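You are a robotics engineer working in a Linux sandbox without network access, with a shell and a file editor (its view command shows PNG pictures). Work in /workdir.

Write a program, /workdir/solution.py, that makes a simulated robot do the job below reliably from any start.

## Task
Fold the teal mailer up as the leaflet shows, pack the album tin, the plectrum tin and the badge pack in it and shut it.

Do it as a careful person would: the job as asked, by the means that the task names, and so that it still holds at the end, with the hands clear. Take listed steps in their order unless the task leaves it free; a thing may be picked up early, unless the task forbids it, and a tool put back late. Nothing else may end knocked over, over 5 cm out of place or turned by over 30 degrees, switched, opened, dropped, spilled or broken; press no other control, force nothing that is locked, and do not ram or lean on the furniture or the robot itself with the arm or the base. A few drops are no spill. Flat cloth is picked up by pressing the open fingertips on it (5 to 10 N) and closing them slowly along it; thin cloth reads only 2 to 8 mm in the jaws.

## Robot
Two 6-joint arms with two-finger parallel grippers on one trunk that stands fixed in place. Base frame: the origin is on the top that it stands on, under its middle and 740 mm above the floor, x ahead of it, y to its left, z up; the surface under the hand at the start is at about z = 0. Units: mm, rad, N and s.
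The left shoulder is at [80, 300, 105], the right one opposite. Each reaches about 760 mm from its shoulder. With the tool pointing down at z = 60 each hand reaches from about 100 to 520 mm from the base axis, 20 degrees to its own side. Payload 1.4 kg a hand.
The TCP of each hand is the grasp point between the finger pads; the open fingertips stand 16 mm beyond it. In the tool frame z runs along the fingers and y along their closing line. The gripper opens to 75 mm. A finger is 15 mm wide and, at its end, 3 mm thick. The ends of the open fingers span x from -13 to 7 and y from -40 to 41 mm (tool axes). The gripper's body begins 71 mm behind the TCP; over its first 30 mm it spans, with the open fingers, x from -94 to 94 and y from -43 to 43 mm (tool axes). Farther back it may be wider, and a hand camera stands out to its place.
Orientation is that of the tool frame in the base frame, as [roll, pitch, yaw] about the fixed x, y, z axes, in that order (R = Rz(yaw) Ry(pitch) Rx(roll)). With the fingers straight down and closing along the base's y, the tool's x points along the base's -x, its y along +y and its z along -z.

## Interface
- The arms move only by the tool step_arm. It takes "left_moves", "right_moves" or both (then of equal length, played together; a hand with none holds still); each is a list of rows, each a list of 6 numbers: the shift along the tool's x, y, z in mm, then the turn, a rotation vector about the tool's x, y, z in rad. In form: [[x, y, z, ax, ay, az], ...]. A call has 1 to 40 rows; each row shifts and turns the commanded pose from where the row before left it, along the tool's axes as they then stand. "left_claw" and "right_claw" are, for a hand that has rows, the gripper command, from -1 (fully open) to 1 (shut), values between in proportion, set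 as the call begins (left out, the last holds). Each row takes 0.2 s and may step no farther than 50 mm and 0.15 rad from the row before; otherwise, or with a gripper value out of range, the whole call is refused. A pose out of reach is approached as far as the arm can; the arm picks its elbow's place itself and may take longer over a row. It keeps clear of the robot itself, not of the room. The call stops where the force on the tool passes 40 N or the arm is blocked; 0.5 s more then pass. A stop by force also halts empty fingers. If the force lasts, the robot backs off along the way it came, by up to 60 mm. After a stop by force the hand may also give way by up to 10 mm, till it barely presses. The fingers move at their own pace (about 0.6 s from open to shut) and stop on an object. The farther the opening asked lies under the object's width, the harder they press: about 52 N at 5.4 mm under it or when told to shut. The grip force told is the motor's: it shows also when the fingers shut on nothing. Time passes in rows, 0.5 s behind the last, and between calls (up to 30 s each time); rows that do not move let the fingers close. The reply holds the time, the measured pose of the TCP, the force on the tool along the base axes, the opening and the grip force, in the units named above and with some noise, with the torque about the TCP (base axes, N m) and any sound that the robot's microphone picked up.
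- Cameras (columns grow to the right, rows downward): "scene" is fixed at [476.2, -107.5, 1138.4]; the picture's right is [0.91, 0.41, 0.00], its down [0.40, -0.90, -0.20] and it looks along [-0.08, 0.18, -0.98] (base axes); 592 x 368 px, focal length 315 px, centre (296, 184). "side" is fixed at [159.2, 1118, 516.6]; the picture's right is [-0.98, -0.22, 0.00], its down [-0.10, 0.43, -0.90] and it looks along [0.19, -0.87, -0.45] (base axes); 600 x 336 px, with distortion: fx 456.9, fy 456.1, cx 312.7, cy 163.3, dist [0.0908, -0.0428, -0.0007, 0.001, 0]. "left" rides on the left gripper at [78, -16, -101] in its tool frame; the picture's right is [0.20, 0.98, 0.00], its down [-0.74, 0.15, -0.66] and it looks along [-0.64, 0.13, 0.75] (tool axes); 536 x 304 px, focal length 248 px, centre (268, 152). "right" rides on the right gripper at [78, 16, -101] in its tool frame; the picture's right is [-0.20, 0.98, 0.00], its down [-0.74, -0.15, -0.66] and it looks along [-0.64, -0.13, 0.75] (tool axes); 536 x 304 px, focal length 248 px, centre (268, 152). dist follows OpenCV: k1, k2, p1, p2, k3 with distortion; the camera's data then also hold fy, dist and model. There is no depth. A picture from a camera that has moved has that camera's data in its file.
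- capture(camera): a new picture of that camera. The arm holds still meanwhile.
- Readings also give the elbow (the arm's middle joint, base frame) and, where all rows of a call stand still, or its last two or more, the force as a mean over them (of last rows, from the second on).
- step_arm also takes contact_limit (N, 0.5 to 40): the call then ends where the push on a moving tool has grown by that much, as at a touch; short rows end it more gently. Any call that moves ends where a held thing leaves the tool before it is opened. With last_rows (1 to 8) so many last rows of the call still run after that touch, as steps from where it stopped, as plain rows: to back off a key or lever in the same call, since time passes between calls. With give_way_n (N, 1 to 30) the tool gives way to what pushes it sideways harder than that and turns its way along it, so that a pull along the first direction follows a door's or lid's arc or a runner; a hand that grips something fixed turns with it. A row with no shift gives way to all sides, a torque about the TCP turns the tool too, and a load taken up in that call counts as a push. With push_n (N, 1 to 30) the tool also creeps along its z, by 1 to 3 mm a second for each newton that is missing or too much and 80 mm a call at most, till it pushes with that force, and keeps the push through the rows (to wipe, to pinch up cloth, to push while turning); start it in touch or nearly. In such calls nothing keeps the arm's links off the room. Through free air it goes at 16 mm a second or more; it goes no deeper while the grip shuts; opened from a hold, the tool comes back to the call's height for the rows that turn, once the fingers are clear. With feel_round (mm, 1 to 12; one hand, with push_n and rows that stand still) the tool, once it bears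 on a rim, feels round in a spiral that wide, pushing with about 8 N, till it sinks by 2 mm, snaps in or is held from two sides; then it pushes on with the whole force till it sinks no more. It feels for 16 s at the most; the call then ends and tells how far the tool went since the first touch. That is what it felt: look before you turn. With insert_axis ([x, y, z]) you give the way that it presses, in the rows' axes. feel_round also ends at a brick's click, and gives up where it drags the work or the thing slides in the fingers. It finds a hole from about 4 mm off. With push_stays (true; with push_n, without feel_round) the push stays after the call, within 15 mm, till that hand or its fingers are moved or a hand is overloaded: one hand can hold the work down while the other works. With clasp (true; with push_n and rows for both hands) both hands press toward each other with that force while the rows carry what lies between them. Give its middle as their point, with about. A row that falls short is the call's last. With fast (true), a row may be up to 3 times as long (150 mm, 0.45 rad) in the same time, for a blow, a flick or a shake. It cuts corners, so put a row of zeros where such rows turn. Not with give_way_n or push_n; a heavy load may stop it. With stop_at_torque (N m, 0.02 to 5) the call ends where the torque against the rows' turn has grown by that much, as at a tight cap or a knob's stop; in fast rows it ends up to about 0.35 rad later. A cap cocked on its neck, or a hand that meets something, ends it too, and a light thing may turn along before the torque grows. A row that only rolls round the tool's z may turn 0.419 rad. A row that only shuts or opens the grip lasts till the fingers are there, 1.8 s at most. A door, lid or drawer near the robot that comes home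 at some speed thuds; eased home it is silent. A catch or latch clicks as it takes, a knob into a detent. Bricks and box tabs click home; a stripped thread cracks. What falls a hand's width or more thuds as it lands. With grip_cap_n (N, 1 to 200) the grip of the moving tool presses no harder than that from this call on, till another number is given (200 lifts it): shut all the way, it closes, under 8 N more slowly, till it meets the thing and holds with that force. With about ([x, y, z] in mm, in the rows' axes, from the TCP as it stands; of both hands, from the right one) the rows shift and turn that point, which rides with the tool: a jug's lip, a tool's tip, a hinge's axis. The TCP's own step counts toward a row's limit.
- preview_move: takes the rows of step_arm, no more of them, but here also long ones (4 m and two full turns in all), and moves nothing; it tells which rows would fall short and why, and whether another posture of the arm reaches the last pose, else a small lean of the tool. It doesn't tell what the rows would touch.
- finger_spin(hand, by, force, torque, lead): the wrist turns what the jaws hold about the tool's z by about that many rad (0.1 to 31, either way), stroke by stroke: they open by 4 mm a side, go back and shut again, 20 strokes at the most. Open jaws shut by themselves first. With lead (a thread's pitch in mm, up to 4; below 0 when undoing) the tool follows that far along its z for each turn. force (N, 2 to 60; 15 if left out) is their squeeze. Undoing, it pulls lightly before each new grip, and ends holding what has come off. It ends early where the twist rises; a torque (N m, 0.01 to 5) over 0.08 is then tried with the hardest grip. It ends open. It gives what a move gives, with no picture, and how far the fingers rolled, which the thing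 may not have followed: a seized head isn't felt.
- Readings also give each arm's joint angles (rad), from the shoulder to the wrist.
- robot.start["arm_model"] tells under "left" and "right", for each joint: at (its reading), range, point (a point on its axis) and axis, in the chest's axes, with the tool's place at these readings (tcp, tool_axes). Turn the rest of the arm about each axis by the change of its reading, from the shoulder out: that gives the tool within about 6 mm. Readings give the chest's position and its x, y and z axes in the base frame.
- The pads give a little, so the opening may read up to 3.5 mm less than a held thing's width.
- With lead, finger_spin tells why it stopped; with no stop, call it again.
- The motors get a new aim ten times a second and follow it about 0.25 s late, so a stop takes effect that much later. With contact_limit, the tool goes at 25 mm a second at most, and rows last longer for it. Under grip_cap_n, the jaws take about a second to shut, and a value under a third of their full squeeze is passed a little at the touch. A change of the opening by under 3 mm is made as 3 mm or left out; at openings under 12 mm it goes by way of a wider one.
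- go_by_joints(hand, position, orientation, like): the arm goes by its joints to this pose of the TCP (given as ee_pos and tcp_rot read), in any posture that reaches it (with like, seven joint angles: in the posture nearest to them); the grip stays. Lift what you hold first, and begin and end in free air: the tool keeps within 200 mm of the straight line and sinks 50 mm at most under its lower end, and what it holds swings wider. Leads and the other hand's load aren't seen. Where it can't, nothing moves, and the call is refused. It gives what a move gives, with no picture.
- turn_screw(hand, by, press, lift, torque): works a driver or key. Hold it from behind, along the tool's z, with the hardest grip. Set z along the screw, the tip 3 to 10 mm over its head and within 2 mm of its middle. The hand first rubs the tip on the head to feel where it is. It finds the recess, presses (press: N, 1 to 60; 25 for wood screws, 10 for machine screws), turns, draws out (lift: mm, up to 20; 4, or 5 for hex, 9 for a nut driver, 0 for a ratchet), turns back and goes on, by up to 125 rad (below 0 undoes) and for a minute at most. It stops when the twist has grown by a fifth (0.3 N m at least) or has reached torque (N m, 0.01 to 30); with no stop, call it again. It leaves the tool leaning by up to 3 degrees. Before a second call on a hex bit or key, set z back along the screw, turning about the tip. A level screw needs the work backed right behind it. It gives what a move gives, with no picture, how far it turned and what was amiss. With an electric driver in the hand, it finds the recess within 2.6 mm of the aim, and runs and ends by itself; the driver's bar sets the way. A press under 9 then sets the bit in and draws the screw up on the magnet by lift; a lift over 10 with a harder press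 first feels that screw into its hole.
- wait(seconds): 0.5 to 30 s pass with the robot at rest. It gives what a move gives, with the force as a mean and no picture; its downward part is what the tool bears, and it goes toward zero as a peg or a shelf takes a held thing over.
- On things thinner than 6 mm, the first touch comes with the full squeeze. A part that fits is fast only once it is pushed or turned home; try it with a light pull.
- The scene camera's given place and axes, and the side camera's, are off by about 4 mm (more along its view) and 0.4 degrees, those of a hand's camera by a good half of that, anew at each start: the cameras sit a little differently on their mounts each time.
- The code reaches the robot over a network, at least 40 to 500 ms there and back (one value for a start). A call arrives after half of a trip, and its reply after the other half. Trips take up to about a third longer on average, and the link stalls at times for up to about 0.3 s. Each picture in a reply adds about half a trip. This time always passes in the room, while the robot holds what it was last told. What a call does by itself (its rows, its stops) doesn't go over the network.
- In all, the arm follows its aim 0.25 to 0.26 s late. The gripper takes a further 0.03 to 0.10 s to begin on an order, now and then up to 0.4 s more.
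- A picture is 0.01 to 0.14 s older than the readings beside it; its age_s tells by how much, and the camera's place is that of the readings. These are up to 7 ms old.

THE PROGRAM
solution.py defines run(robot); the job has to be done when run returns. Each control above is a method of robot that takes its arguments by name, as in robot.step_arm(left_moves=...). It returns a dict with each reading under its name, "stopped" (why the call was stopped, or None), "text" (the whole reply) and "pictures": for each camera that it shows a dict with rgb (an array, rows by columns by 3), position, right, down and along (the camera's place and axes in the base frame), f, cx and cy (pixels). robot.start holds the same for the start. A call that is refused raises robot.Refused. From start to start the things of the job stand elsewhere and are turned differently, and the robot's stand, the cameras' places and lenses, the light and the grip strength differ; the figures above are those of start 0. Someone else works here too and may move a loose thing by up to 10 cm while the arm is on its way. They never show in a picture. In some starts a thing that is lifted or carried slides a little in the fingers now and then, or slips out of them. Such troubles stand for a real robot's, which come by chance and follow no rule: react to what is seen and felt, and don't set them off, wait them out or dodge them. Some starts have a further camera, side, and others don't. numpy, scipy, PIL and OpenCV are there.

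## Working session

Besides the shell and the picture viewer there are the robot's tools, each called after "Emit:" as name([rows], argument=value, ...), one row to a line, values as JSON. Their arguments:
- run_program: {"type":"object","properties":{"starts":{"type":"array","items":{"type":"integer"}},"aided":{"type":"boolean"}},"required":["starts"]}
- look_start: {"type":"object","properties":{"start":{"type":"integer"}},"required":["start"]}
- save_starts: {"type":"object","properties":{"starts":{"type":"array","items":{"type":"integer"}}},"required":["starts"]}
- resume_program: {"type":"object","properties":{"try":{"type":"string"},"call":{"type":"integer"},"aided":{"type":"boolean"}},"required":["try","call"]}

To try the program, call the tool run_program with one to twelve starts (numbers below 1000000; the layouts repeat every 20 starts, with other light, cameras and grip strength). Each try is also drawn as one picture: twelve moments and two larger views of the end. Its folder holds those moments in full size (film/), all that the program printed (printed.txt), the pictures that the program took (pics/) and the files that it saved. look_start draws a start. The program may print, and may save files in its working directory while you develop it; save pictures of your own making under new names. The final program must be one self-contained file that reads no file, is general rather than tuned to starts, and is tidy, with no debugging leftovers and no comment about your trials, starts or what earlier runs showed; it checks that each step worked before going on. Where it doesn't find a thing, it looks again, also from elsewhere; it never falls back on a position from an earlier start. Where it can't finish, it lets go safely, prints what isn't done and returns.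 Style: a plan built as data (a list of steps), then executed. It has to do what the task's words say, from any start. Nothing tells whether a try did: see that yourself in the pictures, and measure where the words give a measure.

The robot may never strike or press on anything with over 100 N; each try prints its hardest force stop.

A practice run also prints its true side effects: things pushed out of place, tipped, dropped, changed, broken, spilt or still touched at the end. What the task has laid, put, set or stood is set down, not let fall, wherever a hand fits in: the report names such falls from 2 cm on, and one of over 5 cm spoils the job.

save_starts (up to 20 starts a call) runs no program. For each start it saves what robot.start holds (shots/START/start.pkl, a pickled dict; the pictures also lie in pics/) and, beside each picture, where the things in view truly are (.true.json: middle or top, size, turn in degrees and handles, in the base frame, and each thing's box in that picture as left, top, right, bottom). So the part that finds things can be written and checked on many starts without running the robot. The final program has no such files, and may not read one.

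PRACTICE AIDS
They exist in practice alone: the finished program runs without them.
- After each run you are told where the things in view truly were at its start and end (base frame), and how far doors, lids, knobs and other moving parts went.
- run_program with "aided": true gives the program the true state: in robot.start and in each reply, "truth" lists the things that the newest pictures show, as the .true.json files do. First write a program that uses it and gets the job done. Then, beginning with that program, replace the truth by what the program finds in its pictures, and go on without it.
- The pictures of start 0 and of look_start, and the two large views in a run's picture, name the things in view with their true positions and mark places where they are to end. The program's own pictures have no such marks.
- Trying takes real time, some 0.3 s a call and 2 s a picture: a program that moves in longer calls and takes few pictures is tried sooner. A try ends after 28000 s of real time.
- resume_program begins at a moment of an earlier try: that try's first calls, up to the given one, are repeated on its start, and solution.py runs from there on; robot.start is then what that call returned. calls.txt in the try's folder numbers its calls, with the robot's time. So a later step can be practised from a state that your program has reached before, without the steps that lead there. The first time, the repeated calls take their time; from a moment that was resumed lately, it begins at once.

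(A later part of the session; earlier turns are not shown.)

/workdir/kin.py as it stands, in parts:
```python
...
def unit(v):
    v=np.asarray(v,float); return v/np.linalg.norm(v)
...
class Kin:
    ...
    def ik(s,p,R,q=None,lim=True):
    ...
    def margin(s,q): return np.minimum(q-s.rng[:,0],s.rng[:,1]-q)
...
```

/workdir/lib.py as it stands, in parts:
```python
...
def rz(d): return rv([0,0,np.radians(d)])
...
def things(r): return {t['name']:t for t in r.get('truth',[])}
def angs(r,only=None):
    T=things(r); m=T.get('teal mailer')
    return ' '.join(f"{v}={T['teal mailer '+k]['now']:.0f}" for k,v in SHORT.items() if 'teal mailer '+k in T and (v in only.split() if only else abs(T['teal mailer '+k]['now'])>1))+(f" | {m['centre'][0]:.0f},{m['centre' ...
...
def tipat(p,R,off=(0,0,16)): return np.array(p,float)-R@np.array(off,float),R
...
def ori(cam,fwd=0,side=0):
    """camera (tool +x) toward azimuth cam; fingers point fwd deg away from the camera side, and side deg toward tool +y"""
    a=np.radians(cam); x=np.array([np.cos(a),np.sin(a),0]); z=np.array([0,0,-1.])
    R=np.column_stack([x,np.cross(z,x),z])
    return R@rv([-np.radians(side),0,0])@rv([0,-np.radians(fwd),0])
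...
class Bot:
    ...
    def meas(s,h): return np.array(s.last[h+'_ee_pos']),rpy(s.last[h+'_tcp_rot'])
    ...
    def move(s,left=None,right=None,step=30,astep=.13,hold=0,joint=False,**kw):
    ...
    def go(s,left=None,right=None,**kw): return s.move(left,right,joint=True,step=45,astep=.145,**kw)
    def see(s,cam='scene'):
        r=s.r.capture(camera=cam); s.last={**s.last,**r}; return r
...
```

```bash
cd /workdir; cat > geo.py <<'E'
import numpy as np
from kin import *
def mirx(P): return [(-x,y) for x,y in P][::-1]
def miry(P): return [(x,-y) for x,y in P][::-1]
def rect(x0,x1,y0,y1): return [(x0,y0),(x1,y0),(x1,y1),(x0,y1)]
EAR=[(95,62.5),(148,62.5),(148,114),(125,127),(95,129)]
WING=[(87,134),(100,135),(118,143),(135,159),(150,179),(150,216),(87,239)]
POLY={'base':rect(-98.3,98.3,-59,59),'B':rect(-95,95,59,131.8),'F':rect(-95,95,-131.5,-59),'Lid':rect(-87,87,131.8,246.6),
 'T':[(-81,246.6),(81,246.6),(81,298),(77,309),(66,313),(-66,313),(-77,309),(-81,298)],
 'rBE':EAR,'lBE':mirx(EAR),'rFE':miry(EAR),'lFE':mirx(miry(EAR)),'rWg':WING,'lWg':mirx(WING),
 'rO':rect(98.3,171.3,-59,59),'rW':rect(171.3,178,-57,57),'rI':[(178,-56),(249,-53),(249,53),(178,56)]}
for k in 'OWI': POLY['l'+k]=mirx(POLY['r'+k])
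import cv2
def blank_mask():
    m=np.zeros((700,700),np.uint8)
    for P in POLY.values(): cv2.fillPoly(m,[np.round(np.array(P)+350).astype(np.int32)],1)
    return m
DEPTH=cv2.distanceTransform(blank_mask(),cv2.DIST_L2,5)
E
cat > ops.py <<'E'
from lib import *
from geo import *
J1={'left':np.array([60,300.]),'right':np.array([60,-300.])}
HUB=np.array([0,52.,0])
def wrap(a): return (a+180)%360-180
def natural(h,p,lean=15):
    d=np.array(p[:2])-J1[h]; return ori(np.degrees(np.arctan2(-d[1],-d[0])),lean)
def pose_of(b):
    m=things(b.see())['teal mailer']; return np.array(m['centre'])*[1,1,0],m['yaw']
def tipz(b,h):
    p,R=b.meas(h); return (p+R@[0,0,16])
ys,xs=np.nonzero(DEPTH>20); k=(xs%12==0)&(ys%12==0); SPOTS=np.column_stack([xs[k]-350,ys[k]-350,0*xs[k]]).astype(float)
def stroke(b,c,yaw,c2,yaw2,hub=HUB,spots=SPOTS):
    n=max(2,int(abs(yaw2-yaw)/6),int(np.linalg.norm(c2-c)/15)); h0=c+rz(yaw)@hub; h1=c2+rz(yaw2)@hub
    path=[(h0+(h1-h0)*f-rz(yaw+(yaw2-yaw)*f)@hub,rz(yaw+(yaw2-yaw)*f)) for f in np.linspace(0,1,n+1)]
    W=np.array([cc+spots@M.T for cc,M in path])
    cost={}
    for h in H:
        r=np.linalg.norm(W[...,:2]-J1[h],axis=2)
        cost[h]=np.maximum(r.max(0)-380,0)+np.maximum(230-r.min(0),0)*2+np.maximum(170-W[...,0].min(0),0)*2
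    sep=(W[:,:,None,1]-W[:,None,:,1]).min(0)
    tot=cost['left'][:,None]+cost['right'][None]+np.maximum(200-sep,0)*4-np.minimum(sep,300)*.2
    i,j=np.unravel_index(tot.argmin(),tot.shape); tr={'left':W[:,i],'right':W[:,j]}
    print('spots',spots[i],spots[j],tot.min())
    R={h:natural(h,tr[h][n//2],12+max(0,np.linalg.norm(tr[h][:,:2]-J1[h],axis=1).max()-420)*.2) for h in H}
    at=lambda h,k,z: tipat(tr[h][k]+[0,0,z],R[h])
    b.go(**{h:[at(h,0,35)] for h in H},left_claw=1,right_claw=1)
    b.move(**{h:[at(h,0,-8)] for h in H},step=10)
    z={h:tipz(b,h)[2]-5 for h in H}; off={h:(tipz(b,h)-tr[h][0])*[1,1,0] for h in H}
    print('z',z,off)
    b.move(**{h:[at(h,k,z[h]) for k in range(1,n+1)] for h in H},hold=1)
    for it in range(1):
        e={h:(tr[h][n]+off[h]-tipz(b,h))*[1,1,0] for h in H}; print('lag',e,[np.array(b.last[h+'_wrist_force']) for h in H])
        b.move(**{h:[(b.cmd[h][0]+e[h],R[h])] for h in H},step=6)
    b.move(**{h:[tipat(tipz(b,h)+[0,0,8],R[h]),tipat(tipz(b,h)+[0,0,40],R[h])] for h in H})
def park(b):
    T=things(b.see()); K=b.kin['right']
    for name,spot in [('album tin',(230,-420)),('badge pack',(330,-420)),('plectrum tin',(430,-420))]:
        if name not in T: print('missing',name); continue
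        t=T[name]; best=None
        for flip in (0,180):
            for fwd in range(-10,41,5):
                R=ori(t['yaw']+flip,fwd); p=np.array([*t['centre'][:2],4.])
                q,e=K.ik(*tipat(p+[0,0,50],R)); sc=min(K.margin(q).min(),.15)-abs(fwd)*.002-e
                if best is None or sc>best[0]: best=(sc,R,fwd)
        _,R,fwd=best
        b.go(right=[tipat(p+[0,0,50],R)],right_claw=-1); b.move(right=[tipat(p,R)],step=15); b.move(right=[tipat(p,R)],right_claw=1,hold=2)
        R2=ori(180,fwd); p2=np.array([*spot,5.])
        b.move(right=[tipat(p+[0,0,40],R)]); b.go(right=[tipat(p2+[0,0,40],R2)]); b.move(right=[tipat(p2,R2)],step=15)
        b.move(right=[tipat(p2,R2)],right_claw=-1,hold=2); b.move(right=[tipat(p2+[0,0,60],R2)])
def bring(b,hub2,yaw2):
    for it in range(7):
        c,yaw=pose_of(b); d=wrap(yaw2-yaw); h=c+rz(yaw)@HUB; print('pose',c,yaw,'hub',h)
        if abs(d)<4 and np.linalg.norm(h-hub2)<12: return
        t=0 if np.linalg.norm(h-hub2)>50 else d/np.ceil(max(1,abs(d))/62)
        stroke(b,c,yaw,hub2-rz(yaw+t)@HUB,yaw+t)
E
cat > solution.py <<'E'
import sys
sys.path.insert(0,'/workdir')
from ops import *
def run(robot):
    b=Bot(robot); park(b); bring(b,np.array([337,-50,0.]),0)
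    print(angs(b.see()))
E
```

```text
(no output)
```

Emit:
run_program(starts=[0], aided=true)

```text
start 0: the program ran to its end; ended at 92 s after 68 calls; force stops 0; side effects: none; picture: runs/014_start0/film.png
truly, at the start (base frame, mm): teal mailer middle [213.0, 84.0, 2.0], turned -88.0 degrees; album tin middle [390.0, -226.0, 8.0], turned -145.0 degrees; teal mailer inside top [217.0, 84.0, 3.0], turned -88.0 degrees; plectrum tin middle [542.0, -287.0, 8.0], turned -101.0 degrees; badge pack middle [487.0, -135.0, 8.0], turned 1.0 degrees; teal mailer left lid wing middle [398.0, 205.0, 2.0], turned to 0.0 degrees (shut 90.0, open 0.0); teal mailer left back ear middle [302.0, 209.0, 2.0], turned to 0.0 degrees (shut 90.0, open 0.0); teal mailer left inner wall middle [205.0, 298.0, 2.0], turned to 0.0 degrees (shut 90.0, open 0.0); teal mailer left wall top middle [206.0, 259.0, 2.0], turned to 0.0 degrees (shut 90.0, open 0.0); teal mailer lid middle [402.0, 91.0, 2.0], turned to -0.0 degrees (shut 90.0, open 0.0); teal mailer left outer wall middle [208.0, 219.0, 2.0], turned to -0.0 degrees (shut 90.0, open 0.0); teal mailer tuck flap middle [492.0, 94.0, 2.0], turned to -0.0 degrees (shut 90.0, open 0.0); teal mailer back wall middle [308.0, 87.0, 2.0], turned to -0.0 degrees (shut 90.0, open 0.0); teal mailer right inner wall middle [220.0, -130.0, 2.0], turned to 0.0 degrees (shut 90.0, open 0.0); teal mailer right lid wing middle [406.0, -23.0, 2.0], turned to 0.0 degrees (shut 90.0, open 0.0); teal mailer right wall top middle [219.0, -91.0, 2.0], turned to 0.0 degrees (shut 90.0, open 0.0)
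truly, at the end (base frame, mm): teal mailer middle [359.0, -108.0, 2.0], turned -24.0 degrees; album tin middle [231.0, -420.0, 8.0], turned -180.0 degrees; teal mailer inside top [361.0, -104.0, 3.0], turned -24.0 degrees; plectrum tin middle [437.0, -417.0, 8.0], turned -177.0 degrees; badge pack middle [333.0, -421.0, 8.0], turned 0.0 degrees; teal mailer front wall middle [320.0, -195.0, 2.0], turned to -0.0 degrees (shut 90.0, open 0.0); teal mailer left back ear middle [287.0, 28.0, 2.0], turned to 0.1 degrees (shut 90.0, open 0.0); teal mailer left front ear middle [210.0, -144.0, 2.0], turned to 0.2 degrees (shut 90.0, open 0.0); teal mailer left lid wing middle [333.0, 112.0, 2.0], turned to 0.0 degrees (shut 90.0, open 0.0); teal mailer left inner wall middle [164.0, -20.0, 2.0], turned to 0.0 degrees (shut 90.0, open 0.0); teal mailer right front ear middle [431.0, -244.0, 2.0], turned to 0.1 degrees (shut 90.0, open 0.0); teal mailer left wall top middle [200.0, -36.0, 2.0], turned to -0.0 degrees (shut 90.0, open 0.0); teal mailer left outer wall middle [236.0, -52.0, 2.0], turned to 0.0 degrees (shut 90.0, open 0.0); teal mailer right outer wall middle [482.0, -163.0, 2.0], turned to 0.0 degrees (shut 90.0, open 0.0); teal mailer back wall middle [399.0, -21.0, 2.0], turned to 0.0 degrees (shut 90.0, open 0.0); teal mailer right wall top middle [519.0, -180.0, 2.0], turned to -0.1 degrees (shut 90.0, open 0.0)
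truly, parts that move: teal mailer left lid wing turns from 90 (shut) to 0 (open) degrees: 0 at the start, -0.1 to 0.1 on the way, 0 at the end; teal mailer left back ear turns from 90 (shut) to 0 (open) degrees: 0 at the start, 0 to 0.1 on the way, 0.1 at the end; teal mailer left inner wall turns from 90 (shut) to 0 (open) degrees: 0 at the start, 0 to 0.1 on the way, 0 at the end; teal mailer left wall top turns from 90 (shut) to 0 (open) degrees: 0 at the start, -0.1 to 0.3 on the way, -0 at the end; teal mailer lid turns from 90 (shut) to 0 (open) degrees: -0 at the start, -0 to 0.2 on the way, 0 at the end; teal mailer left outer wall turns from 90 (shut) to 0 (open) degrees: -0 at the start, -0 to -0 on the way, 0 at the end; teal mailer tuck flap turns from 90 (shut) to 0 (open) degrees: -0 at the start, -0 to -0 on the way, 0 at the end; teal mailer back wall turns from 90 (shut) to 0 (open) degrees: -0 at the start, -0 to -0 on the way, 0 at the end
eft': array([  7.5, -15.3,  -0. ]), 'right': array([ 10.4, -10.6,   0. ])} [array([-3. ,  4.3,  1.9]), array([-4. ,  2.7,  2.4])]
pose [252.  14.   0.] -89.0 hub [304.   14.9   0. ]
spots [-110.  -38.    0.] [202.  10.   0.] -60.0
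z {'left': np.float64(1.8792653821597405), 'right': np.float64(-2.2378408396781175)} {'left': array([ 2.3, -0.2,  0. ]), 'right': array([-0.6,  1. ,  0. ])}
lag {'left': array([ 12.2, -19.1,  -0. ]), 'right': array([ 2.9, -6.9, -0. ])} [array([-3.3,  3.8,  4.3]), array([-2.8,  1.8,  2.6])]
pose [273. -27.   0.] -88.0 hub [325.  -25.2   0. ]
spots [-206.   34.    0.] [166. -14.   0.] -58.58824484540046
z {'left': np.float64(0.4487556432011779), 'right': np.float64(-2.637540816473331)} {'left': array([ 0.7, -0.3,  0. ]), 'right': array([0.6, 2.1, 0. ])}
lag {'left': array([-13.5,  -3.8,  -0. ]), 'right': array([ 9.7, -1.7, -0. ])} [array([1.9, 4.1, 6.4]), array([-4.2,  0.6,  0.6])]
pose [293. -68.   0.] -60.0 hub [338. -42.   0.]
spots [-122.  190.    0.] [ 46. -86.   0.] -55.2
z {'left': np.float64(0.5692546521884303), 'right': np.float64(-2.1509440764379324)} {'left': array([0.5, 0.3, 0. ]), 'right': array([-0.2,  1.4,  0. ])}
lag {'left': array([-18.2,   2.3,  -0. ]), 'right': array([ 9.4, -1.8, -0. ])} [array([ 6.6, -0.9,  2.8]), array([-3.9, -0.1,  1.1])]
pose [351. -88.   0.] -40.0 hub [384.4 -48.2   0. ]
spots [-122.  190.    0.] [  -2. -110.    0.] -60.0
z {'left': np.float64(0.4624591835266738), 'right': np.float64(-2.437540816473332)} {'left': array([1.1, 0.9, 0. ]), 'right': array([-0.7,  2. ,  0. ])}
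lag {'left': array([-15.2,   5.7,  -0. ]), 'right': array([10.9, -3.1, -0. ])} [array([ 3.6, -2. ,  2.4]), array([-5. , -0.1,  2.6])]
pose [ 371. -102.    0.] -31.0 hub [397.8 -57.4   0. ]
spots [-110.  166.    0.] [  22. -110.    0.] -60.0
z {'left': np.float64(0.8658491007827518), 'right': np.float64(-2.4281000754803532)} {'left': array([ 0. , -0.5,  0. ]), 'right': array([1.2, 1.1, 0. ])}
lag {'left': array([-4.3,  2.3, -0. ]), 'right': array([-12.2,  -3. ,  -0. ])} [array([ 3.7, -2.4,  0.8]), array([3.3, 0. , 1.1])]
pose [342. -99.   0.] -32.0 hub [369.6 -54.9   0. ]
spots [-122.  190.    0.] [ -26. -110.    0.] -60.0
z {'left': np.float64(0.579028170067744), 'right': np.float64(-2.244906781378747)} {'left': array([0.1, 1.2, 0. ]), 'right': array([-0.3,  0.8,  0. ])}
lag {'left': array([-19.2,   7.6,  -0. ]), 'right': array([ 8.3, -1.9, -0. ])} [array([ 4.6, -0.7,  2.5]), array([-3.8,  1.2,  1.1])]
 | 359,-108,2 -24 t0
```

```bash
cd /workdir; python - <<'E'
s=open('ops.py').read()
a=s.index('ys,xs=np.nonzero'); z=s.index('def park')
s=s[:a]+'''SITES=[]
for sx in (1,-1):
    for p,n,cone in [((249,0),(1,0),20),((148,-90),(1,0),20),((148,90),(1,0),20),((150,197),(1,0),15),((81,278),(1,0),20),((45,-131.5),(0,-1),22),((35,313),(0,1),22),
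                     ((148,58),(1,1),50),((148,-58),(1,-1),50),((86,243),(.55,.83),40)]:
        SITES.append((np.array([p[0]*sx,p[1],0.]),unit([n[0]*sx,n[1],0]),cone))
def stroke(b,c,yaw,c2,yaw2,hub=HUB):
    n=max(2,int(abs(yaw2-yaw)/5),int(np.linalg.norm(c2-c)/12)); h0=c+rz(yaw)@hub; h1=c2+rz(yaw2)@hub
    path=[(h0+(h1-h0)*f-rz(yaw+(yaw2-yaw)*f)@hub,rz(yaw+(yaw2-yaw)*f)) for f in np.linspace(0,1,n+1)]
    trk=lambda p: np.array([cc+M@p for cc,M in path])
    def cost(h,W):
        r=np.linalg.norm(W[:,:2]-J1[h],axis=1)
        return max(r.max()-400,0)+max(200-r.min(),0)*2+max(140-W[:,0].min(),0)*2
    best=None
    for A in SITES:
        for B in SITES:
            if A is B: continue
            u=unit(A[0]-B[0])
            if u@A[1]<np.cos(np.radians(A[2])) or -u@B[1]<np.cos(np.radians(B[2])): continue
            Wa,Wb=trk(A[0]),trk(B[0]); sep=(Wa[:,1]-Wb[:,1]).min()
            t=cost('left',Wa)+cost('right',Wb)+max(150-sep,0)*4+abs(np.cross(u,hub-A[0])[2])*.1+(A[2]<30)*10+(B[2]<30)*10
            if best is None or t<best[0]: best=(t,A,B,u)
    t,A,B,u=best; S={'left':A,'right':B}; U={'left':u,'right':-u}
    print('sites',A[0],B[0],t)
    R={h:natural(h,trk(S[h][0])[n//2],8+max(0,np.linalg.norm(trk(S[h][0])[:,:2]-J1[h],axis=1).max()-410)*.2) for h in H}
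    out={h:trk(S[h][0]+S[h][1]*(28 if S[h][2]>30 else 20)) for h in H}
    inn={h:trk(S[h][0]-U[h]*16) for h in H}
    at=lambda h,p,z: tipat(p+[0,0,z],R[h])
    b.go(**{h:[at(h,out[h][0],35)] for h in H},left_claw=1,right_claw=1)
    b.move(**{h:[at(h,out[h][0],-10)] for h in H},step=10)
    z={h:tipz(b,h)[2]-5 for h in H}
    b.move(**{h:[at(h,inn[h][0],z[h])] for h in H},step=10)
    print('z',z,[(rz(-yaw)@(tipz(b,h)-c),np.array(b.last[h+'_wrist_force'])) for h in H])
    b.move(**{h:[at(h,inn[h][k],z[h]) for k in range(1,n+1)] for h in H},hold=1)
    print('end',[(rz(-yaw2)@(tipz(b,h)-c2),np.array(b.last[h+'_wrist_force'])) for h in H])
    b.move(**{h:[at(h,out[h][n],z[h]+3),at(h,out[h][n],40)] for h in H},step=20)
'''+s[z:]
open('ops.py','w').write(s)
E
grep -n "" runs/014_start0/calls.txt | sed -n 18,28p
cat > solution.py <<'E'
import sys
sys.path.insert(0,'/workdir')
from ops import *
def run(robot):
    b=Bot(robot,'014'); bring(b,np.array([337,-50,0.]),0)
    print(angs(b.see()))
E
```

```text
18:18 27.4 s step_arm
19:19 28.8 s step_arm
20:20 30.3 s step_arm
21:21 31.4 s step_arm
22:22 34.0 s step_arm
23:23 35.1 s step_arm
24:24 36.5 s step_arm
25:25 37.4 s step_arm
26:26 37.5 s capture
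27:27 40.2 s step_arm
28:28 41.7 s step_arm
```

Emit:
resume_program(try="014", call=25, aided=true)

```text
refused: try: one of 003_start0, 004_start0, 005_start0, 006_start0, 007_start0, 008_start5, 009_start5, 010_start0, 011_start0, 012_start0, 013_start0, 014_start0
```

Emit:
resume_program(try="014_start0", call=25, aided=true)

```text
start 0: the program ran to its end; ended at 75 s after 26 calls; force stops 0; side effects: none; picture: runs/015_start0/film.png
truly, at the start (base frame, mm): teal mailer middle [213.0, 84.0, 2.0], turned -88.0 degrees; album tin middle [390.0, -226.0, 8.0], turned -145.0 degrees; teal mailer inside top [217.0, 84.0, 3.0], turned -88.0 degrees; plectrum tin middle [542.0, -287.0, 8.0], turned -101.0 degrees; badge pack middle [487.0, -135.0, 8.0], turned 1.0 degrees; teal mailer left lid wing middle [398.0, 205.0, 2.0], turned to 0.0 degrees (shut 90.0, open 0.0); teal mailer left back ear middle [302.0, 209.0, 2.0], turned to 0.0 degrees (shut 90.0, open 0.0); teal mailer left inner wall middle [205.0, 298.0, 2.0], turned to 0.0 degrees (shut 90.0, open 0.0); teal mailer left wall top middle [206.0, 259.0, 2.0], turned to 0.0 degrees (shut 90.0, open 0.0); teal mailer lid middle [402.0, 91.0, 2.0], turned to -0.0 degrees (shut 90.0, open 0.0); teal mailer left outer wall middle [208.0, 219.0, 2.0], turned to -0.0 degrees (shut 90.0, open 0.0); teal mailer tuck flap middle [492.0, 94.0, 2.0], turned to -0.0 degrees (shut 90.0, open 0.0); teal mailer back wall middle [308.0, 87.0, 2.0], turned to -0.0 degrees (shut 90.0, open 0.0); teal mailer right inner wall middle [220.0, -130.0, 2.0], turned to 0.0 degrees (shut 90.0, open 0.0); teal mailer right lid wing middle [406.0, -23.0, 2.0], turned to 0.0 degrees (shut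 90.0, open 0.0); teal mailer right wall top middle [219.0, -91.0, 2.0], turned to 0.0 degrees (shut 90.0, open 0.0)
truly, at the end (base frame, mm): teal mailer middle [341.0, -92.0, 2.0], turned -3.0 degrees; album tin middle [231.0, -420.0, 8.0], turned -180.0 degrees; teal mailer inside top [342.0, -88.0, 3.0], turned -3.0 degrees; plectrum tin middle [437.0, -417.0, 8.0], turned -177.0 degrees; badge pack middle [333.0, -421.0, 8.0], turned 0.0 degrees; teal mailer left lid wing middle [237.0, 103.0, 2.0], turned to 0.1 degrees (shut 90.0, open 0.0); teal mailer front wall middle [337.0, -187.0, 2.0], turned to 0.0 degrees (shut 90.0, open 0.0); teal mailer right front ear middle [458.0, -193.0, 2.0], turned to 0.2 degrees (shut 90.0, open 0.0); teal mailer tuck flap middle [356.0, 187.0, 2.0], turned to 0.0 degrees (shut 90.0, open 0.0); teal mailer lid middle [351.0, 97.0, 2.0], turned to -0.0 degrees (shut 90.0, open 0.0); teal mailer left back ear middle [225.0, 8.0, 2.0], turned to 0.0 degrees (shut 90.0, open 0.0); teal mailer left front ear middle [215.0, -180.0, 2.0], turned to 0.1 degrees (shut 90.0, open 0.0); teal mailer right outer wall middle [476.0, -99.0, 2.0], turned to 0.0 degrees (shut 90.0, open 0.0); teal mailer right wall top middle [516.0, -101.0, 2.0], turned to 0.2 degrees (shut 90.0, open 0.0); teal mailer back wall middle [346.0, 3.0, 2.0], turned to 0.0 degrees (shut 90.0, open 0.0); teal mailer right inner wall middle [555.0, -104.0, 2.0], turned to 0.1 degrees (shut 90.0, open 0.0)
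truly, parts that move: teal mailer left lid wing turns from 90 (shut) to 0 (open) degrees: 0 at the start, 0 to 0.1 on the way, 0.1 at the end; teal mailer left back ear turns from 90 (shut) to 0 (open) degrees: 0 at the start, 0 to 0.1 on the way, 0 at the end; teal mailer left inner wall turns from 90 (shut) to 0 (open) degrees: 0 at the start, 0 to 0 on the way, 0 at the end; teal mailer left wall top turns from 90 (shut) to 0 (open) degrees: 0 at the start, 0 to 0 on the way, 0 at the end; teal mailer lid turns from 90 (shut) to 0 (open) degrees: -0 at the start, -0 to -0 on the way, -0 at the end; teal mailer left outer wall turns from 90 (shut) to 0 (open) degrees: -0 at the start, -0 to -0 on the way, 0 at the end; teal mailer tuck flap turns from 90 (shut) to 0 (open) degrees: -0 at the start, -0 to -0 on the way, 0 at the end; teal mailer back wall turns from 90 (shut) to 0 (open) degrees: -0 at the start, -0 to -0 on the way, 0 at the end
pose [213.  84.   0.] -88.0 hub [265.   85.8   0. ]
sites [-148.   58.    0.] [148.  58.   0.] 0.6000000000000001
z {'left': np.float64(-3.2406305240747493), 'right': np.float64(-3.9218326661199825)} [(array([-150. ,   70.2,    2.6]), array([6. , 3.5, 4.7])), (array([152.3,  63.4,   2. ]), array([-1.1, -7. ,  3.3]))]
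end [(array([-173. ,   45.9,    0.3]), array([-3.2,  8.7,  2.1])), (array([127.4,  49.8,   0.2]), array([0.8, 1.7, 4.2]))]
pose [255. -22.   0.] -89.0 hub [307.  -21.1   0. ]
sites [-148.   58.    0.] [148.  58.   0.] 15.63267222094206
z {'left': np.float64(-3.4361019474960894), 'right': np.float64(-5.195053412487146)} [(array([-148.8,   60.2,    1.6]), array([-1.1,  6.2,  2.4])), (array([148. ,  65.4,   0.9]), array([ 3.5, -3.8,  3. ]))]
end [(array([-160.2,   79.1,    1.1]), array([0.2, 7. , 7.2])), (array([134. ,  32.9,   1.1]), array([-4.6, -4.3,  2. ]))]
pose [273. -73.   0.] -56.0 hub [316.1 -43.9   0. ]
sites [-86. 243.   0.] [148. -58.   0.] 54.54200956516688
z {'left': np.float64(-3.824503414606289), 'right': np.float64(-5.611668639942085)} [(array([-83.3, 241.3,   1.8]), array([0. , 4. , 2.2])), (array([159.5, -70.4,   0.1]), array([-5.4, -9.5,  7.3]))]
end [(array([-72. , 235.1,   2.3]), array([ 2.3, -0.1,  6.3])), (array([138.6, -56.8,   3.6]), array([-3.9, -3.3,  1.9]))]
pose [ 326. -114.    0.] -9.0 hub [334.1 -62.6   0. ]
sites [-86. 243.   0.] [  45.  -131.5    0. ] 11.811212175780735
z {'left': np.float64(-3.1431116379420114), 'right': np.float64(-5.724199810145976)} [(array([-100.4,  257.2,    0.3]), array([-2.9,  6.7,  4.6])), (array([  40.1, -122.4,   -0.2]), array([-3.3, -2. ,  1.9]))]
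end [(array([-75.2, 247. ,   2. ]), array([3.8, 1.2, 6.6])), (array([  29.4, -127.2,   -0.1]), array([-3.5, -4. ,  2. ]))]
pose [341. -92.   0.] -3.0 hub [343.7 -40.1   0. ]
 | 341,-92,2 -3 t0
```

```bash
cd /workdir; tail -3 runs/015_start0/calls.txt; ls runs/015_start0 runs/015_start0/film
cat >> ops.py <<'E'
class Loc:
    """moves given in the mailer's frame"""
    def __init__(s,b):
        s.b=b; s.c,s.yaw=pose_of(b); s.M=rz(s.yaw)
    def at(s,p,R,off=(0,0,16)): return tipat(s.c+s.M@np.array(p,float),s.M@R,off)
    def tip(s,h,off=(0,0,16)):
        p,R=s.b.meas(h); return s.M.T@(p+R@np.array(off,float)-s.c)
    def F(s,h): return s.M.T@np.array(s.b.last[h+'_wrist_force'])
    def rep(s,tag,*hs):
        print(tag,*[f"{h[0]} {s.tip(h)} F{s.F(h)}" for h in hs],angs(s.b.last))
def rx(d): return rv([np.radians(d),0,0])
def ry(d): return rv([0,np.radians(d),0])
E
cat > solution.py <<'E'
import sys
sys.path.insert(0,'/workdir')
from ops import *
def run(robot):
    b=Bot(robot,'015'); L=Loc(b); at=L.at
    RH=aim(-140,6,8)
    RP=rx(-8)@ori(180)
    b.go(right=[at((0,-20,40),RH)],left=[at((0,335,40),RP)],right_claw=0,left_claw=1)
    b.move(right=[at((0,-20,-30),RH)],left=[at((0,335,-7),RP)],step=10); L.rep('down','left','right')
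    b.move(left=[at((0,313-36,-7),RP)],step=10); L.rep('push','left')
    arc=lambda a,r: (0,246.6+r*np.cos(np.radians(a)),-7+66*np.sin(np.radians(a))*1.1)
    for a in (15,30,45):
        b.move(left=[at(arc(a,30),RP)],step=6); L.rep(a,'left')
    b.move(left=[at((0,335,45),RP)]); L.rep('rest','left')
    b.move(right=[at((0,-20,50),RH)])
    RH=aim(-100,6,15)
    b.go(right=[at((-150,-10,40),RH)]); b.move(right=[at((-150,-10,-25),RH)],step=10)
    RP=rx(-52)@ori(180)
    b.go(left=[at((0,345,30),RP)]); b.move(left=[at((0,330,6),RP)]); L.rep('in','left')
    for p in [(0,275,6),(0,245,20),(0,210,30),(0,160,32),(0,105,30)]:
        b.move(left=[at(p,RP)],step=12); L.rep(p,'left')
    for a in (50,70,90,110,130,145,160):
        t=np.radians(a); b.move(left=[at((0,59+52*np.cos(t)+4*np.sin(t),1.5+52*np.sin(t)-4*np.cos(t)),RP)],step=12); L.rep(a,'left')
        if a in(90,160): b.see('side')
    b.move(left=[at((0,60,60),RP),at((0,160,80),RP)],step=15); L.rep('rest','left')
    b.see('side'); print(angs(b.see()))
E
```

```text
49 74.8 s step_arm
50 74.9 s capture
51 75.0 s capture
runs/015_start0:
calls.txt
film
film.png
pics
printed.txt
solution.py
state.pkl

runs/015_start0/film:
00_0s.png
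01_11s.png
02_17s.png
03_29s.png
04_34s.png
05_43s.png
06_48s.png
07_57s.png
08_62s.png
09_73s.png
10_75s.png
11_75s.png
```

Emit:
resume_program(try="015_start0", call=51, aided=true)

```text
start 0: the program ran to its end; ended at 110 s after 30 calls; force stops 0; side effects: mo box left roll is still touched; picture: runs/016_start0/film.png
truly, at the start (base frame, mm): teal mailer middle [213.0, 84.0, 2.0], turned -88.0 degrees; album tin middle [390.0, -226.0, 8.0], turned -145.0 degrees; teal mailer inside top [217.0, 84.0, 3.0], turned -88.0 degrees; plectrum tin middle [542.0, -287.0, 8.0], turned -101.0 degrees; badge pack middle [487.0, -135.0, 8.0], turned 1.0 degrees; teal mailer left lid wing middle [398.0, 205.0, 2.0], turned to 0.0 degrees (shut 90.0, open 0.0); teal mailer left back ear middle [302.0, 209.0, 2.0], turned to 0.0 degrees (shut 90.0, open 0.0); teal mailer left inner wall middle [205.0, 298.0, 2.0], turned to 0.0 degrees (shut 90.0, open 0.0); teal mailer left wall top middle [206.0, 259.0, 2.0], turned to 0.0 degrees (shut 90.0, open 0.0); teal mailer lid middle [402.0, 91.0, 2.0], turned to -0.0 degrees (shut 90.0, open 0.0); teal mailer left outer wall middle [208.0, 219.0, 2.0], turned to -0.0 degrees (shut 90.0, open 0.0); teal mailer tuck flap middle [492.0, 94.0, 2.0], turned to -0.0 degrees (shut 90.0, open 0.0); teal mailer back wall middle [308.0, 87.0, 2.0], turned to -0.0 degrees (shut 90.0, open 0.0); teal mailer right inner wall middle [220.0, -130.0, 2.0], turned to 0.0 degrees (shut 90.0, open 0.0); teal mailer right lid wing middle [406.0, -23.0, 2.0], turned to 0.0 degrees (shut 90.0, open 0.0); teal mailer right wall top middle [219.0, -91.0, 2.0], turned to 0.0 degrees (shut 90.0, open 0.0)
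truly, at the end (base frame, mm): teal mailer middle [342.0, -92.0, 2.0], turned -3.0 degrees; album tin middle [231.0, -420.0, 8.0], turned -180.0 degrees; teal mailer inside top [342.0, -89.0, 3.0], turned -3.0 degrees; plectrum tin middle [437.0, -417.0, 8.0], turned -177.0 degrees; badge pack middle [333.0, -421.0, 8.0], turned 0.0 degrees; teal mailer left wall top middle [167.0, -84.0, 1.0], turned to -0.6 degrees (shut 90.0, open 0.0); teal mailer left outer wall middle [207.0, -86.0, 2.0], turned to -0.0 degrees (shut 90.0, open 0.0); teal mailer left inner wall middle [128.0, -81.0, 1.0], turned to 0.7 degrees (shut 90.0, open 0.0); teal mailer lid middle [351.0, 97.0, 2.0], turned to -0.2 degrees (shut 90.0, open 0.0); teal mailer left front ear middle [216.0, -180.0, 2.0], turned to 0.1 degrees (shut 90.0, open 0.0); teal mailer left back ear middle [225.0, 8.0, 2.0], turned to 0.1 degrees (shut 90.0, open 0.0); teal mailer back wall middle [347.0, 3.0, 2.0], turned to 0.1 degrees (shut 90.0, open 0.0); teal mailer tuck flap middle [356.0, 187.0, 2.0], turned to 0.8 degrees (shut 90.0, open 0.0); teal mailer right lid wing middle [466.0, 91.0, 2.0], turned to 0.4 degrees (shut 90.0, open 0.0); teal mailer left lid wing middle [237.0, 102.0, 2.0], turned to 0.6 degrees (shut 90.0, open 0.0); teal mailer right back ear middle [468.0, -5.0, 2.0], turned to 0.2 degrees (shut 90.0, open 0.0)
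truly, parts that move: teal mailer left lid wing turns from 90 (shut) to 0 (open) degrees: 0 at the start, 0 to 0.7 on the way, 0.6 at the end; teal mailer left back ear turns from 90 (shut) to 0 (open) degrees: 0 at the start, 0 to 0.1 on the way, 0.1 at the end; teal mailer left inner wall turns from 90 (shut) to 0 (open) degrees: 0 at the start, 0 to 0.7 on the way, 0.7 at the end; teal mailer left wall top turns from 90 (shut) to 0 (open) degrees: 0 at the start, -0.6 to 0 on the way, -0.6 at the end; teal mailer lid turns from 90 (shut) to 0 (open) degrees: -0 at the start, -0.2 to 5.9 on the way, -0.2 at the end; teal mailer left outer wall turns from 90 (shut) to 0 (open) degrees: -0 at the start, -0.1 to 0.1 on the way, -0 at the end; teal mailer tuck flap turns from 90 (shut) to 0 (open) degrees: -0 at the start, -0.1 to 3.1 on the way, 0.8 at the end; teal mailer back wall turns from 90 (shut) to 0 (open) degrees: -0 at the start, -0 to 2.9 on the way, 0.1 at the end
down l [  1.6 337.5  -1.6] F[ 2.1 -0.9  4.2] r [  0.5 -19.1   3.4] F[ 0.4 -0.2 20. ]  | 341,-92,2 -3 t0
push l [  0.1 308.5  -1.5] F[-4.1  9.3  5.6]  | 342,-93,2 -3 t0
15 l [ -0.8 308.3   6.6] F[-6.7  7.4 -1.3] Lid=1 | 342,-93,2 -3 t0
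30 l [ -0.9 307.2  19.5] F[-0.9  8.5 -2.6] B=2 Lid=3 T=2 | 342,-93,2 -3 t0
45 l [ -0.7 304.7  35. ] F[-0.1  8.5 -1.1] B=3 Lid=6 T=3 | 342,-93,2 -3 t0
rest l [  1.1 335.7  42.1] F[ 0.7  0.5 -0.5]  | 342,-93,2 -3 t0
in l [  1.3 332.2   9.7] F[0.3 1.6 1.4]  | 342,-93,2 -3 t0
(0, 275, 6) l [ -2.8 276.9   1.7] F[ 3.8  2.  -1.1]  | 342,-93,2 -3 t0
(0, 245, 20) l [ -0.3 247.   14.7] F[ 1.1  1.7 -0.5]  | 342,-93,2 -3 t0
(0, 210, 30) l [ -1.1 212.3  25.5] F[ 4.1  1.4 -0.2]  | 342,-93,2 -3 t0
(0, 160, 32) l [ -2.  161.   29.5] F[ 3.9  1.4 -0.7]  | 342,-93,2 -3 t0
(0, 105, 30) l [ -3.7 106.5  32. ] F[-2.   1.   0.6]  | 342,-93,2 -3 t0
50 l [-4.2 97.6 36.5] F[-3.7  0.9 -0.9]  | 342,-93,2 -3 t0
70 l [-4.  82.6 44.6] F[ 1.7  0.5 -1.7]  | 342,-93,2 -3 t0
90 l [-5.5 65.5 51.6] F[-1.7  1.5 -0.1]  | 342,-93,2 -3 t0
110 l [-5.2 47.7 52.8] F[-6.4  4.2 -0.5]  | 342,-93,2 -3 t0
130 l [-5.7 31.2 44.4] F[-3.2  1.8  0.9]  | 342,-93,2 -3 t0
145 l [-5.3 21.  34.8] F[-5.6  4.4  1.3]  | 342,-93,2 -3 t0
160 l [-3.8 14.3 24.8] F[-3.5  3.1  1.6]  | 342,-93,2 -3 t0
rest l [ -1.9 158.4  73.2] F[ 1.4 -0.8 -1.7]  | 342,-93,2 -3 t0
 | 342,-92,2 -3 t0
```

```bash
cd /workdir; cat > solution.py <<'E'
import sys
sys.path.insert(0,'/workdir')
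from ops import *
def run(robot):
    b=Bot(robot,'015'); L=Loc(b); at=L.at
    RH=aim(-140,6,8)
    RP=lambda t: rx(-t)@ori(180)
    b.go(right=[at((0,-20,40),RH)],left=[at((0,335,40),RP(8))],right_claw=0,left_claw=1)
    b.move(right=[at((0,-20,-30),RH)],left=[at((0,335,-7),RP(8))],step=10); L.rep('down','left','right')
    b.move(left=[at((0,313-36,-7),RP(8))],step=10); L.rep('push','left')
    for y,z,t in [(277,20,8),(272,45,10),(262,60,15),(250,65,25),(235,65,35),(215,60,45),(190,55,50),(160,45,52),(130,38,52),(105,32,52)]:
        b.move(left=[at((0,y,z),RP(t))],step=8); L.rep((y,z,t),'left')
    b.see('side')
    RP=RP(52)
    for a in (50,70,90):
        t=np.radians(a); b.move(left=[at((0,59+52*np.cos(t)+4*np.sin(t),1.5+52*np.sin(t)-4*np.cos(t)),RP)],step=12); L.rep(a,'left')
    b.see('side')
    b.move(right=[at((0,-20,50),RH)])
    RH=aim(-100,6,15)
    b.go(right=[at((-150,-10,40),RH)]); b.move(right=[at((-150,-10,-25),RH)],step=10); L.rep('held','right')
    for a in (110,130,145,160):
        t=np.radians(a); b.move(left=[at((0,59+52*np.cos(t)+4*np.sin(t),1.5+52*np.sin(t)-4*np.cos(t)),RP)],step=12); L.rep(a,'left')
    b.see('side')
    b.move(left=[at((0,60,60),RP),at((0,160,80),RP)],step=15); L.rep('rest','left')
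    b.see('side'); print(angs(b.see()))
E
```

```text
(no output)
```

Emit:
resume_program(try="015_start0", call=51, aided=true)

```text
start 0: the program ran to its end; ended at 108 s after 30 calls; force stops 0; side effects: mo box left side is still touched; mo box left roll is still touched; mo box left inner is still touched; picture: runs/017_start0/film.png
truly, at the start (base frame, mm): teal mailer middle [213.0, 84.0, 2.0], turned -88.0 degrees; album tin middle [390.0, -226.0, 8.0], turned -145.0 degrees; teal mailer inside top [217.0, 84.0, 3.0], turned -88.0 degrees; plectrum tin middle [542.0, -287.0, 8.0], turned -101.0 degrees; badge pack middle [487.0, -135.0, 8.0], turned 1.0 degrees; teal mailer left lid wing middle [398.0, 205.0, 2.0], turned to 0.0 degrees (shut 90.0, open 0.0); teal mailer left back ear middle [302.0, 209.0, 2.0], turned to 0.0 degrees (shut 90.0, open 0.0); teal mailer left inner wall middle [205.0, 298.0, 2.0], turned to 0.0 degrees (shut 90.0, open 0.0); teal mailer left wall top middle [206.0, 259.0, 2.0], turned to 0.0 degrees (shut 90.0, open 0.0); teal mailer lid middle [402.0, 91.0, 2.0], turned to -0.0 degrees (shut 90.0, open 0.0); teal mailer left outer wall middle [208.0, 219.0, 2.0], turned to -0.0 degrees (shut 90.0, open 0.0); teal mailer tuck flap middle [492.0, 94.0, 2.0], turned to -0.0 degrees (shut 90.0, open 0.0); teal mailer back wall middle [308.0, 87.0, 2.0], turned to -0.0 degrees (shut 90.0, open 0.0); teal mailer right inner wall middle [220.0, -130.0, 2.0], turned to 0.0 degrees (shut 90.0, open 0.0); teal mailer right lid wing middle [406.0, -23.0, 2.0], turned to 0.0 degrees (shut 90.0, open 0.0); teal mailer right wall top middle [219.0, -91.0, 2.0], turned to 0.0 degrees (shut 90.0, open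 0.0)
truly, at the end (base frame, mm): teal mailer middle [343.0, -96.0, 2.0], turned -3.0 degrees; album tin middle [231.0, -420.0, 8.0], turned -180.0 degrees; teal mailer inside top [343.0, -92.0, 3.0], turned -3.0 degrees; plectrum tin middle [437.0, -417.0, 8.0], turned -177.0 degrees; badge pack middle [333.0, -421.0, 8.0], turned 0.0 degrees; teal mailer left wall top middle [168.0, -88.0, 1.0], turned to -0.3 degrees (shut 90.0, open 0.0); teal mailer left outer wall middle [208.0, -90.0, 2.0], turned to -0.0 degrees (shut 90.0, open 0.0); teal mailer left inner wall middle [129.0, -86.0, 2.0], turned to 0.4 degrees (shut 90.0, open 0.0); teal mailer lid middle [352.0, 93.0, 2.0], turned to -0.4 degrees (shut 90.0, open 0.0); teal mailer left back ear middle [226.0, 3.0, 2.0], turned to 0.0 degrees (shut 90.0, open 0.0); teal mailer back wall middle [347.0, -1.0, 2.0], turned to 0.3 degrees (shut 90.0, open 0.0); teal mailer left front ear middle [217.0, -185.0, 2.0], turned to 0.3 degrees (shut 90.0, open 0.0); teal mailer tuck flap middle [356.0, 183.0, 2.0], turned to 0.3 degrees (shut 90.0, open 0.0); teal mailer right lid wing middle [466.0, 87.0, 2.0], turned to 0.2 degrees (shut 90.0, open 0.0); teal mailer left lid wing middle [237.0, 98.0, 2.0], turned to 0.0 degrees (shut 90.0, open 0.0); teal mailer right back ear middle [468.0, -8.0, 2.0], turned to 0.2 degrees (shut 90.0, open 0.0)
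truly, parts that move: teal mailer left lid wing turns from 90 (shut) to 0 (open) degrees: 0 at the start, 0 to 0.1 on the way, 0 at the end; teal mailer left back ear turns from 90 (shut) to 0 (open) degrees: 0 at the start, 0 to 0 on the way, 0 at the end; teal mailer left inner wall turns from 90 (shut) to 0 (open) degrees: 0 at the start, 0 to 0.4 on the way, 0.4 at the end; teal mailer left wall top turns from 90 (shut) to 0 (open) degrees: 0 at the start, -0.3 to 0 on the way, -0.3 at the end; teal mailer lid turns from 90 (shut) to 0 (open) degrees: -0 at the start, -0.4 to 8.5 on the way, -0.4 at the end; teal mailer left outer wall turns from 90 (shut) to 0 (open) degrees: -0 at the start, -0 to 0.3 on the way, -0 at the end; teal mailer tuck flap turns from 90 (shut) to 0 (open) degrees: -0 at the start, -0.1 to 4.8 on the way, 0.3 at the end; teal mailer back wall turns from 90 (shut) to 0 (open) degrees: -0 at the start, -0 to 3.7 on the way, 0.3 at the end
down l [  0.7 337.6  -1.7] F[ 0.7 -0.9  4. ] r [  0.7 -18.8   3.4] F[-0.4 -1.2 20.6]  | 341,-92,2 -3 t0
push l [ -0.3 308.7  -1.4] F[-4.1  8.8  4.3]  | 342,-93,2 -3 t0
(277, 20, 8) l [ -0.9 308.3  13. ] F[-1.6  8.1 -1.7] B=1 Lid=2 | 342,-93,2 -3 t0
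(272, 45, 10) l [ -1.  305.9  34.5] F[ 0.7  6.8 -1.8] B=3 Lid=5 T=2 | 342,-93,2 -3 t0
(262, 60, 15) l [ -1.2 302.6  48.3] F[-1.7  8.4 -2.1] B=4 Lid=8 T=5 | 342,-93,2 -3 t0
(250, 65, 25) l [ -3.8 257.1  62.6] F[-2.3  0.7 -0.8]  | 343,-97,2 -3 t0
(235, 65, 35) l [ -0.9 235.1  67.4] F[ 1.6 -1.   0.8]  | 343,-97,2 -3 t0
(215, 60, 45) l [ -0.2 215.2  64.1] F[3.9 0.4 2.8]  | 343,-97,2 -3 t0
(190, 55, 50) l [  0.7 192.5  58.8] F[0.3 0.8 2.1]  | 343,-97,2 -3 t0
(160, 45, 52) l [  1.4 162.   49.2] F[1.4 1.2 2.2]  | 343,-97,2 -3 t0
(130, 38, 52) l [  0.5 130.4  43. ] F[1.3 2.  2.7]  | 343,-97,2 -3 t0
(105, 32, 52) l [ -0.8 105.6  38.8] F[-2.   1.1  1.4]  | 343,-97,2 -3 t0
50 l [-5.6 97.4 39.2] F[-2.2  1.2  0.4]  | 343,-97,2 -3 t0
70 l [-5.  83.9 46.7] F[-2.3  1.   0.1]  | 343,-97,2 -3 t0
90 l [-4.3 66.8 54.9] F[-3.3  2.6  0.2]  | 343,-97,2 -3 t0
held r [-150.5   13.3    4. ] F[-1.9 -2.1 20.5]  | 343,-96,2 -3 t0
110 l [-4.8 48.6 52.9] F[-3.9  2.5  0.6]  | 343,-96,2 -3 t0
130 l [-5.6 33.2 43.7] F[-3.7  1.9  0.4]  | 343,-96,2 -3 t0
145 l [-4.7 22.4 35.7] F[-3.6  2.4  0.7]  | 343,-96,2 -3 t0
160 l [-4.1 13.7 24.6] F[-3.1  2.8  1.9]  | 343,-96,2 -3 t0
rest l [  0.1 158.6  74.6] F[ 1.2 -0.8 -1.2]  | 343,-96,2 -3 t0
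 | 343,-96,2 -3 t0
```

```bash
cd /workdir; cat > solution.py <<'E'
import sys
sys.path.insert(0,'/workdir')
from ops import *
def run(robot):
    b=Bot(robot,'015'); L=Loc(b); at=L.at
    RH=rx(22)@ori(-170)
    RP=lambda t: rx(-t)@ori(180)
    b.go(right=[at((0,205,40),RH)],left=[at((0,335,40),RP(10))],right_claw=1,left_claw=1)
    b.move(right=[at((0,205,-32),RH)],left=[at((0,335,-7),RP(10))],step=10); L.rep('down','left','right')
    b.move(left=[at((0,313-36,-7),RP(10))],step=10); L.rep('push','left','right')
    b.move(left=[at((0,275,20),RP(10)),at((0,268,45),RP(10))],step=30); L.rep('lift','left')
    b.move(left=[at((0,335,45),RP(10))]); L.rep('rest','left')
    b.move(right=[at((0,205,50),RH)])
    RH=aim(-100,6,15)
    b.go(right=[at((-150,-10,40),RH)]); b.move(right=[at((-150,-10,-25),RH)],step=10)
    RP=RP(52)
    b.go(left=[at((0,345,30),RP)]); b.move(left=[at((0,330,6),RP)]); L.rep('in','left')
    for p in [(0,285,8),(0,255,22),(0,210,34),(0,160,36),(0,105,32)]:
        b.move(left=[at(p,RP)],step=12); L.rep(p,'left')
    for a in (50,70,90,110,130,145,160):
        t=np.radians(a); b.move(left=[at((0,59+52*np.cos(t)+4*np.sin(t),1.5+52*np.sin(t)-4*np.cos(t)),RP)],step=12); L.rep(a,'left')
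        if a in(90,160): b.see('side')
    b.move(left=[at((0,60,60),RP),at((0,160,80),RP)],step=15); L.rep('rest','left')
    b.see('side'); print(angs(b.see()))
E
```

```text
(no output)
```

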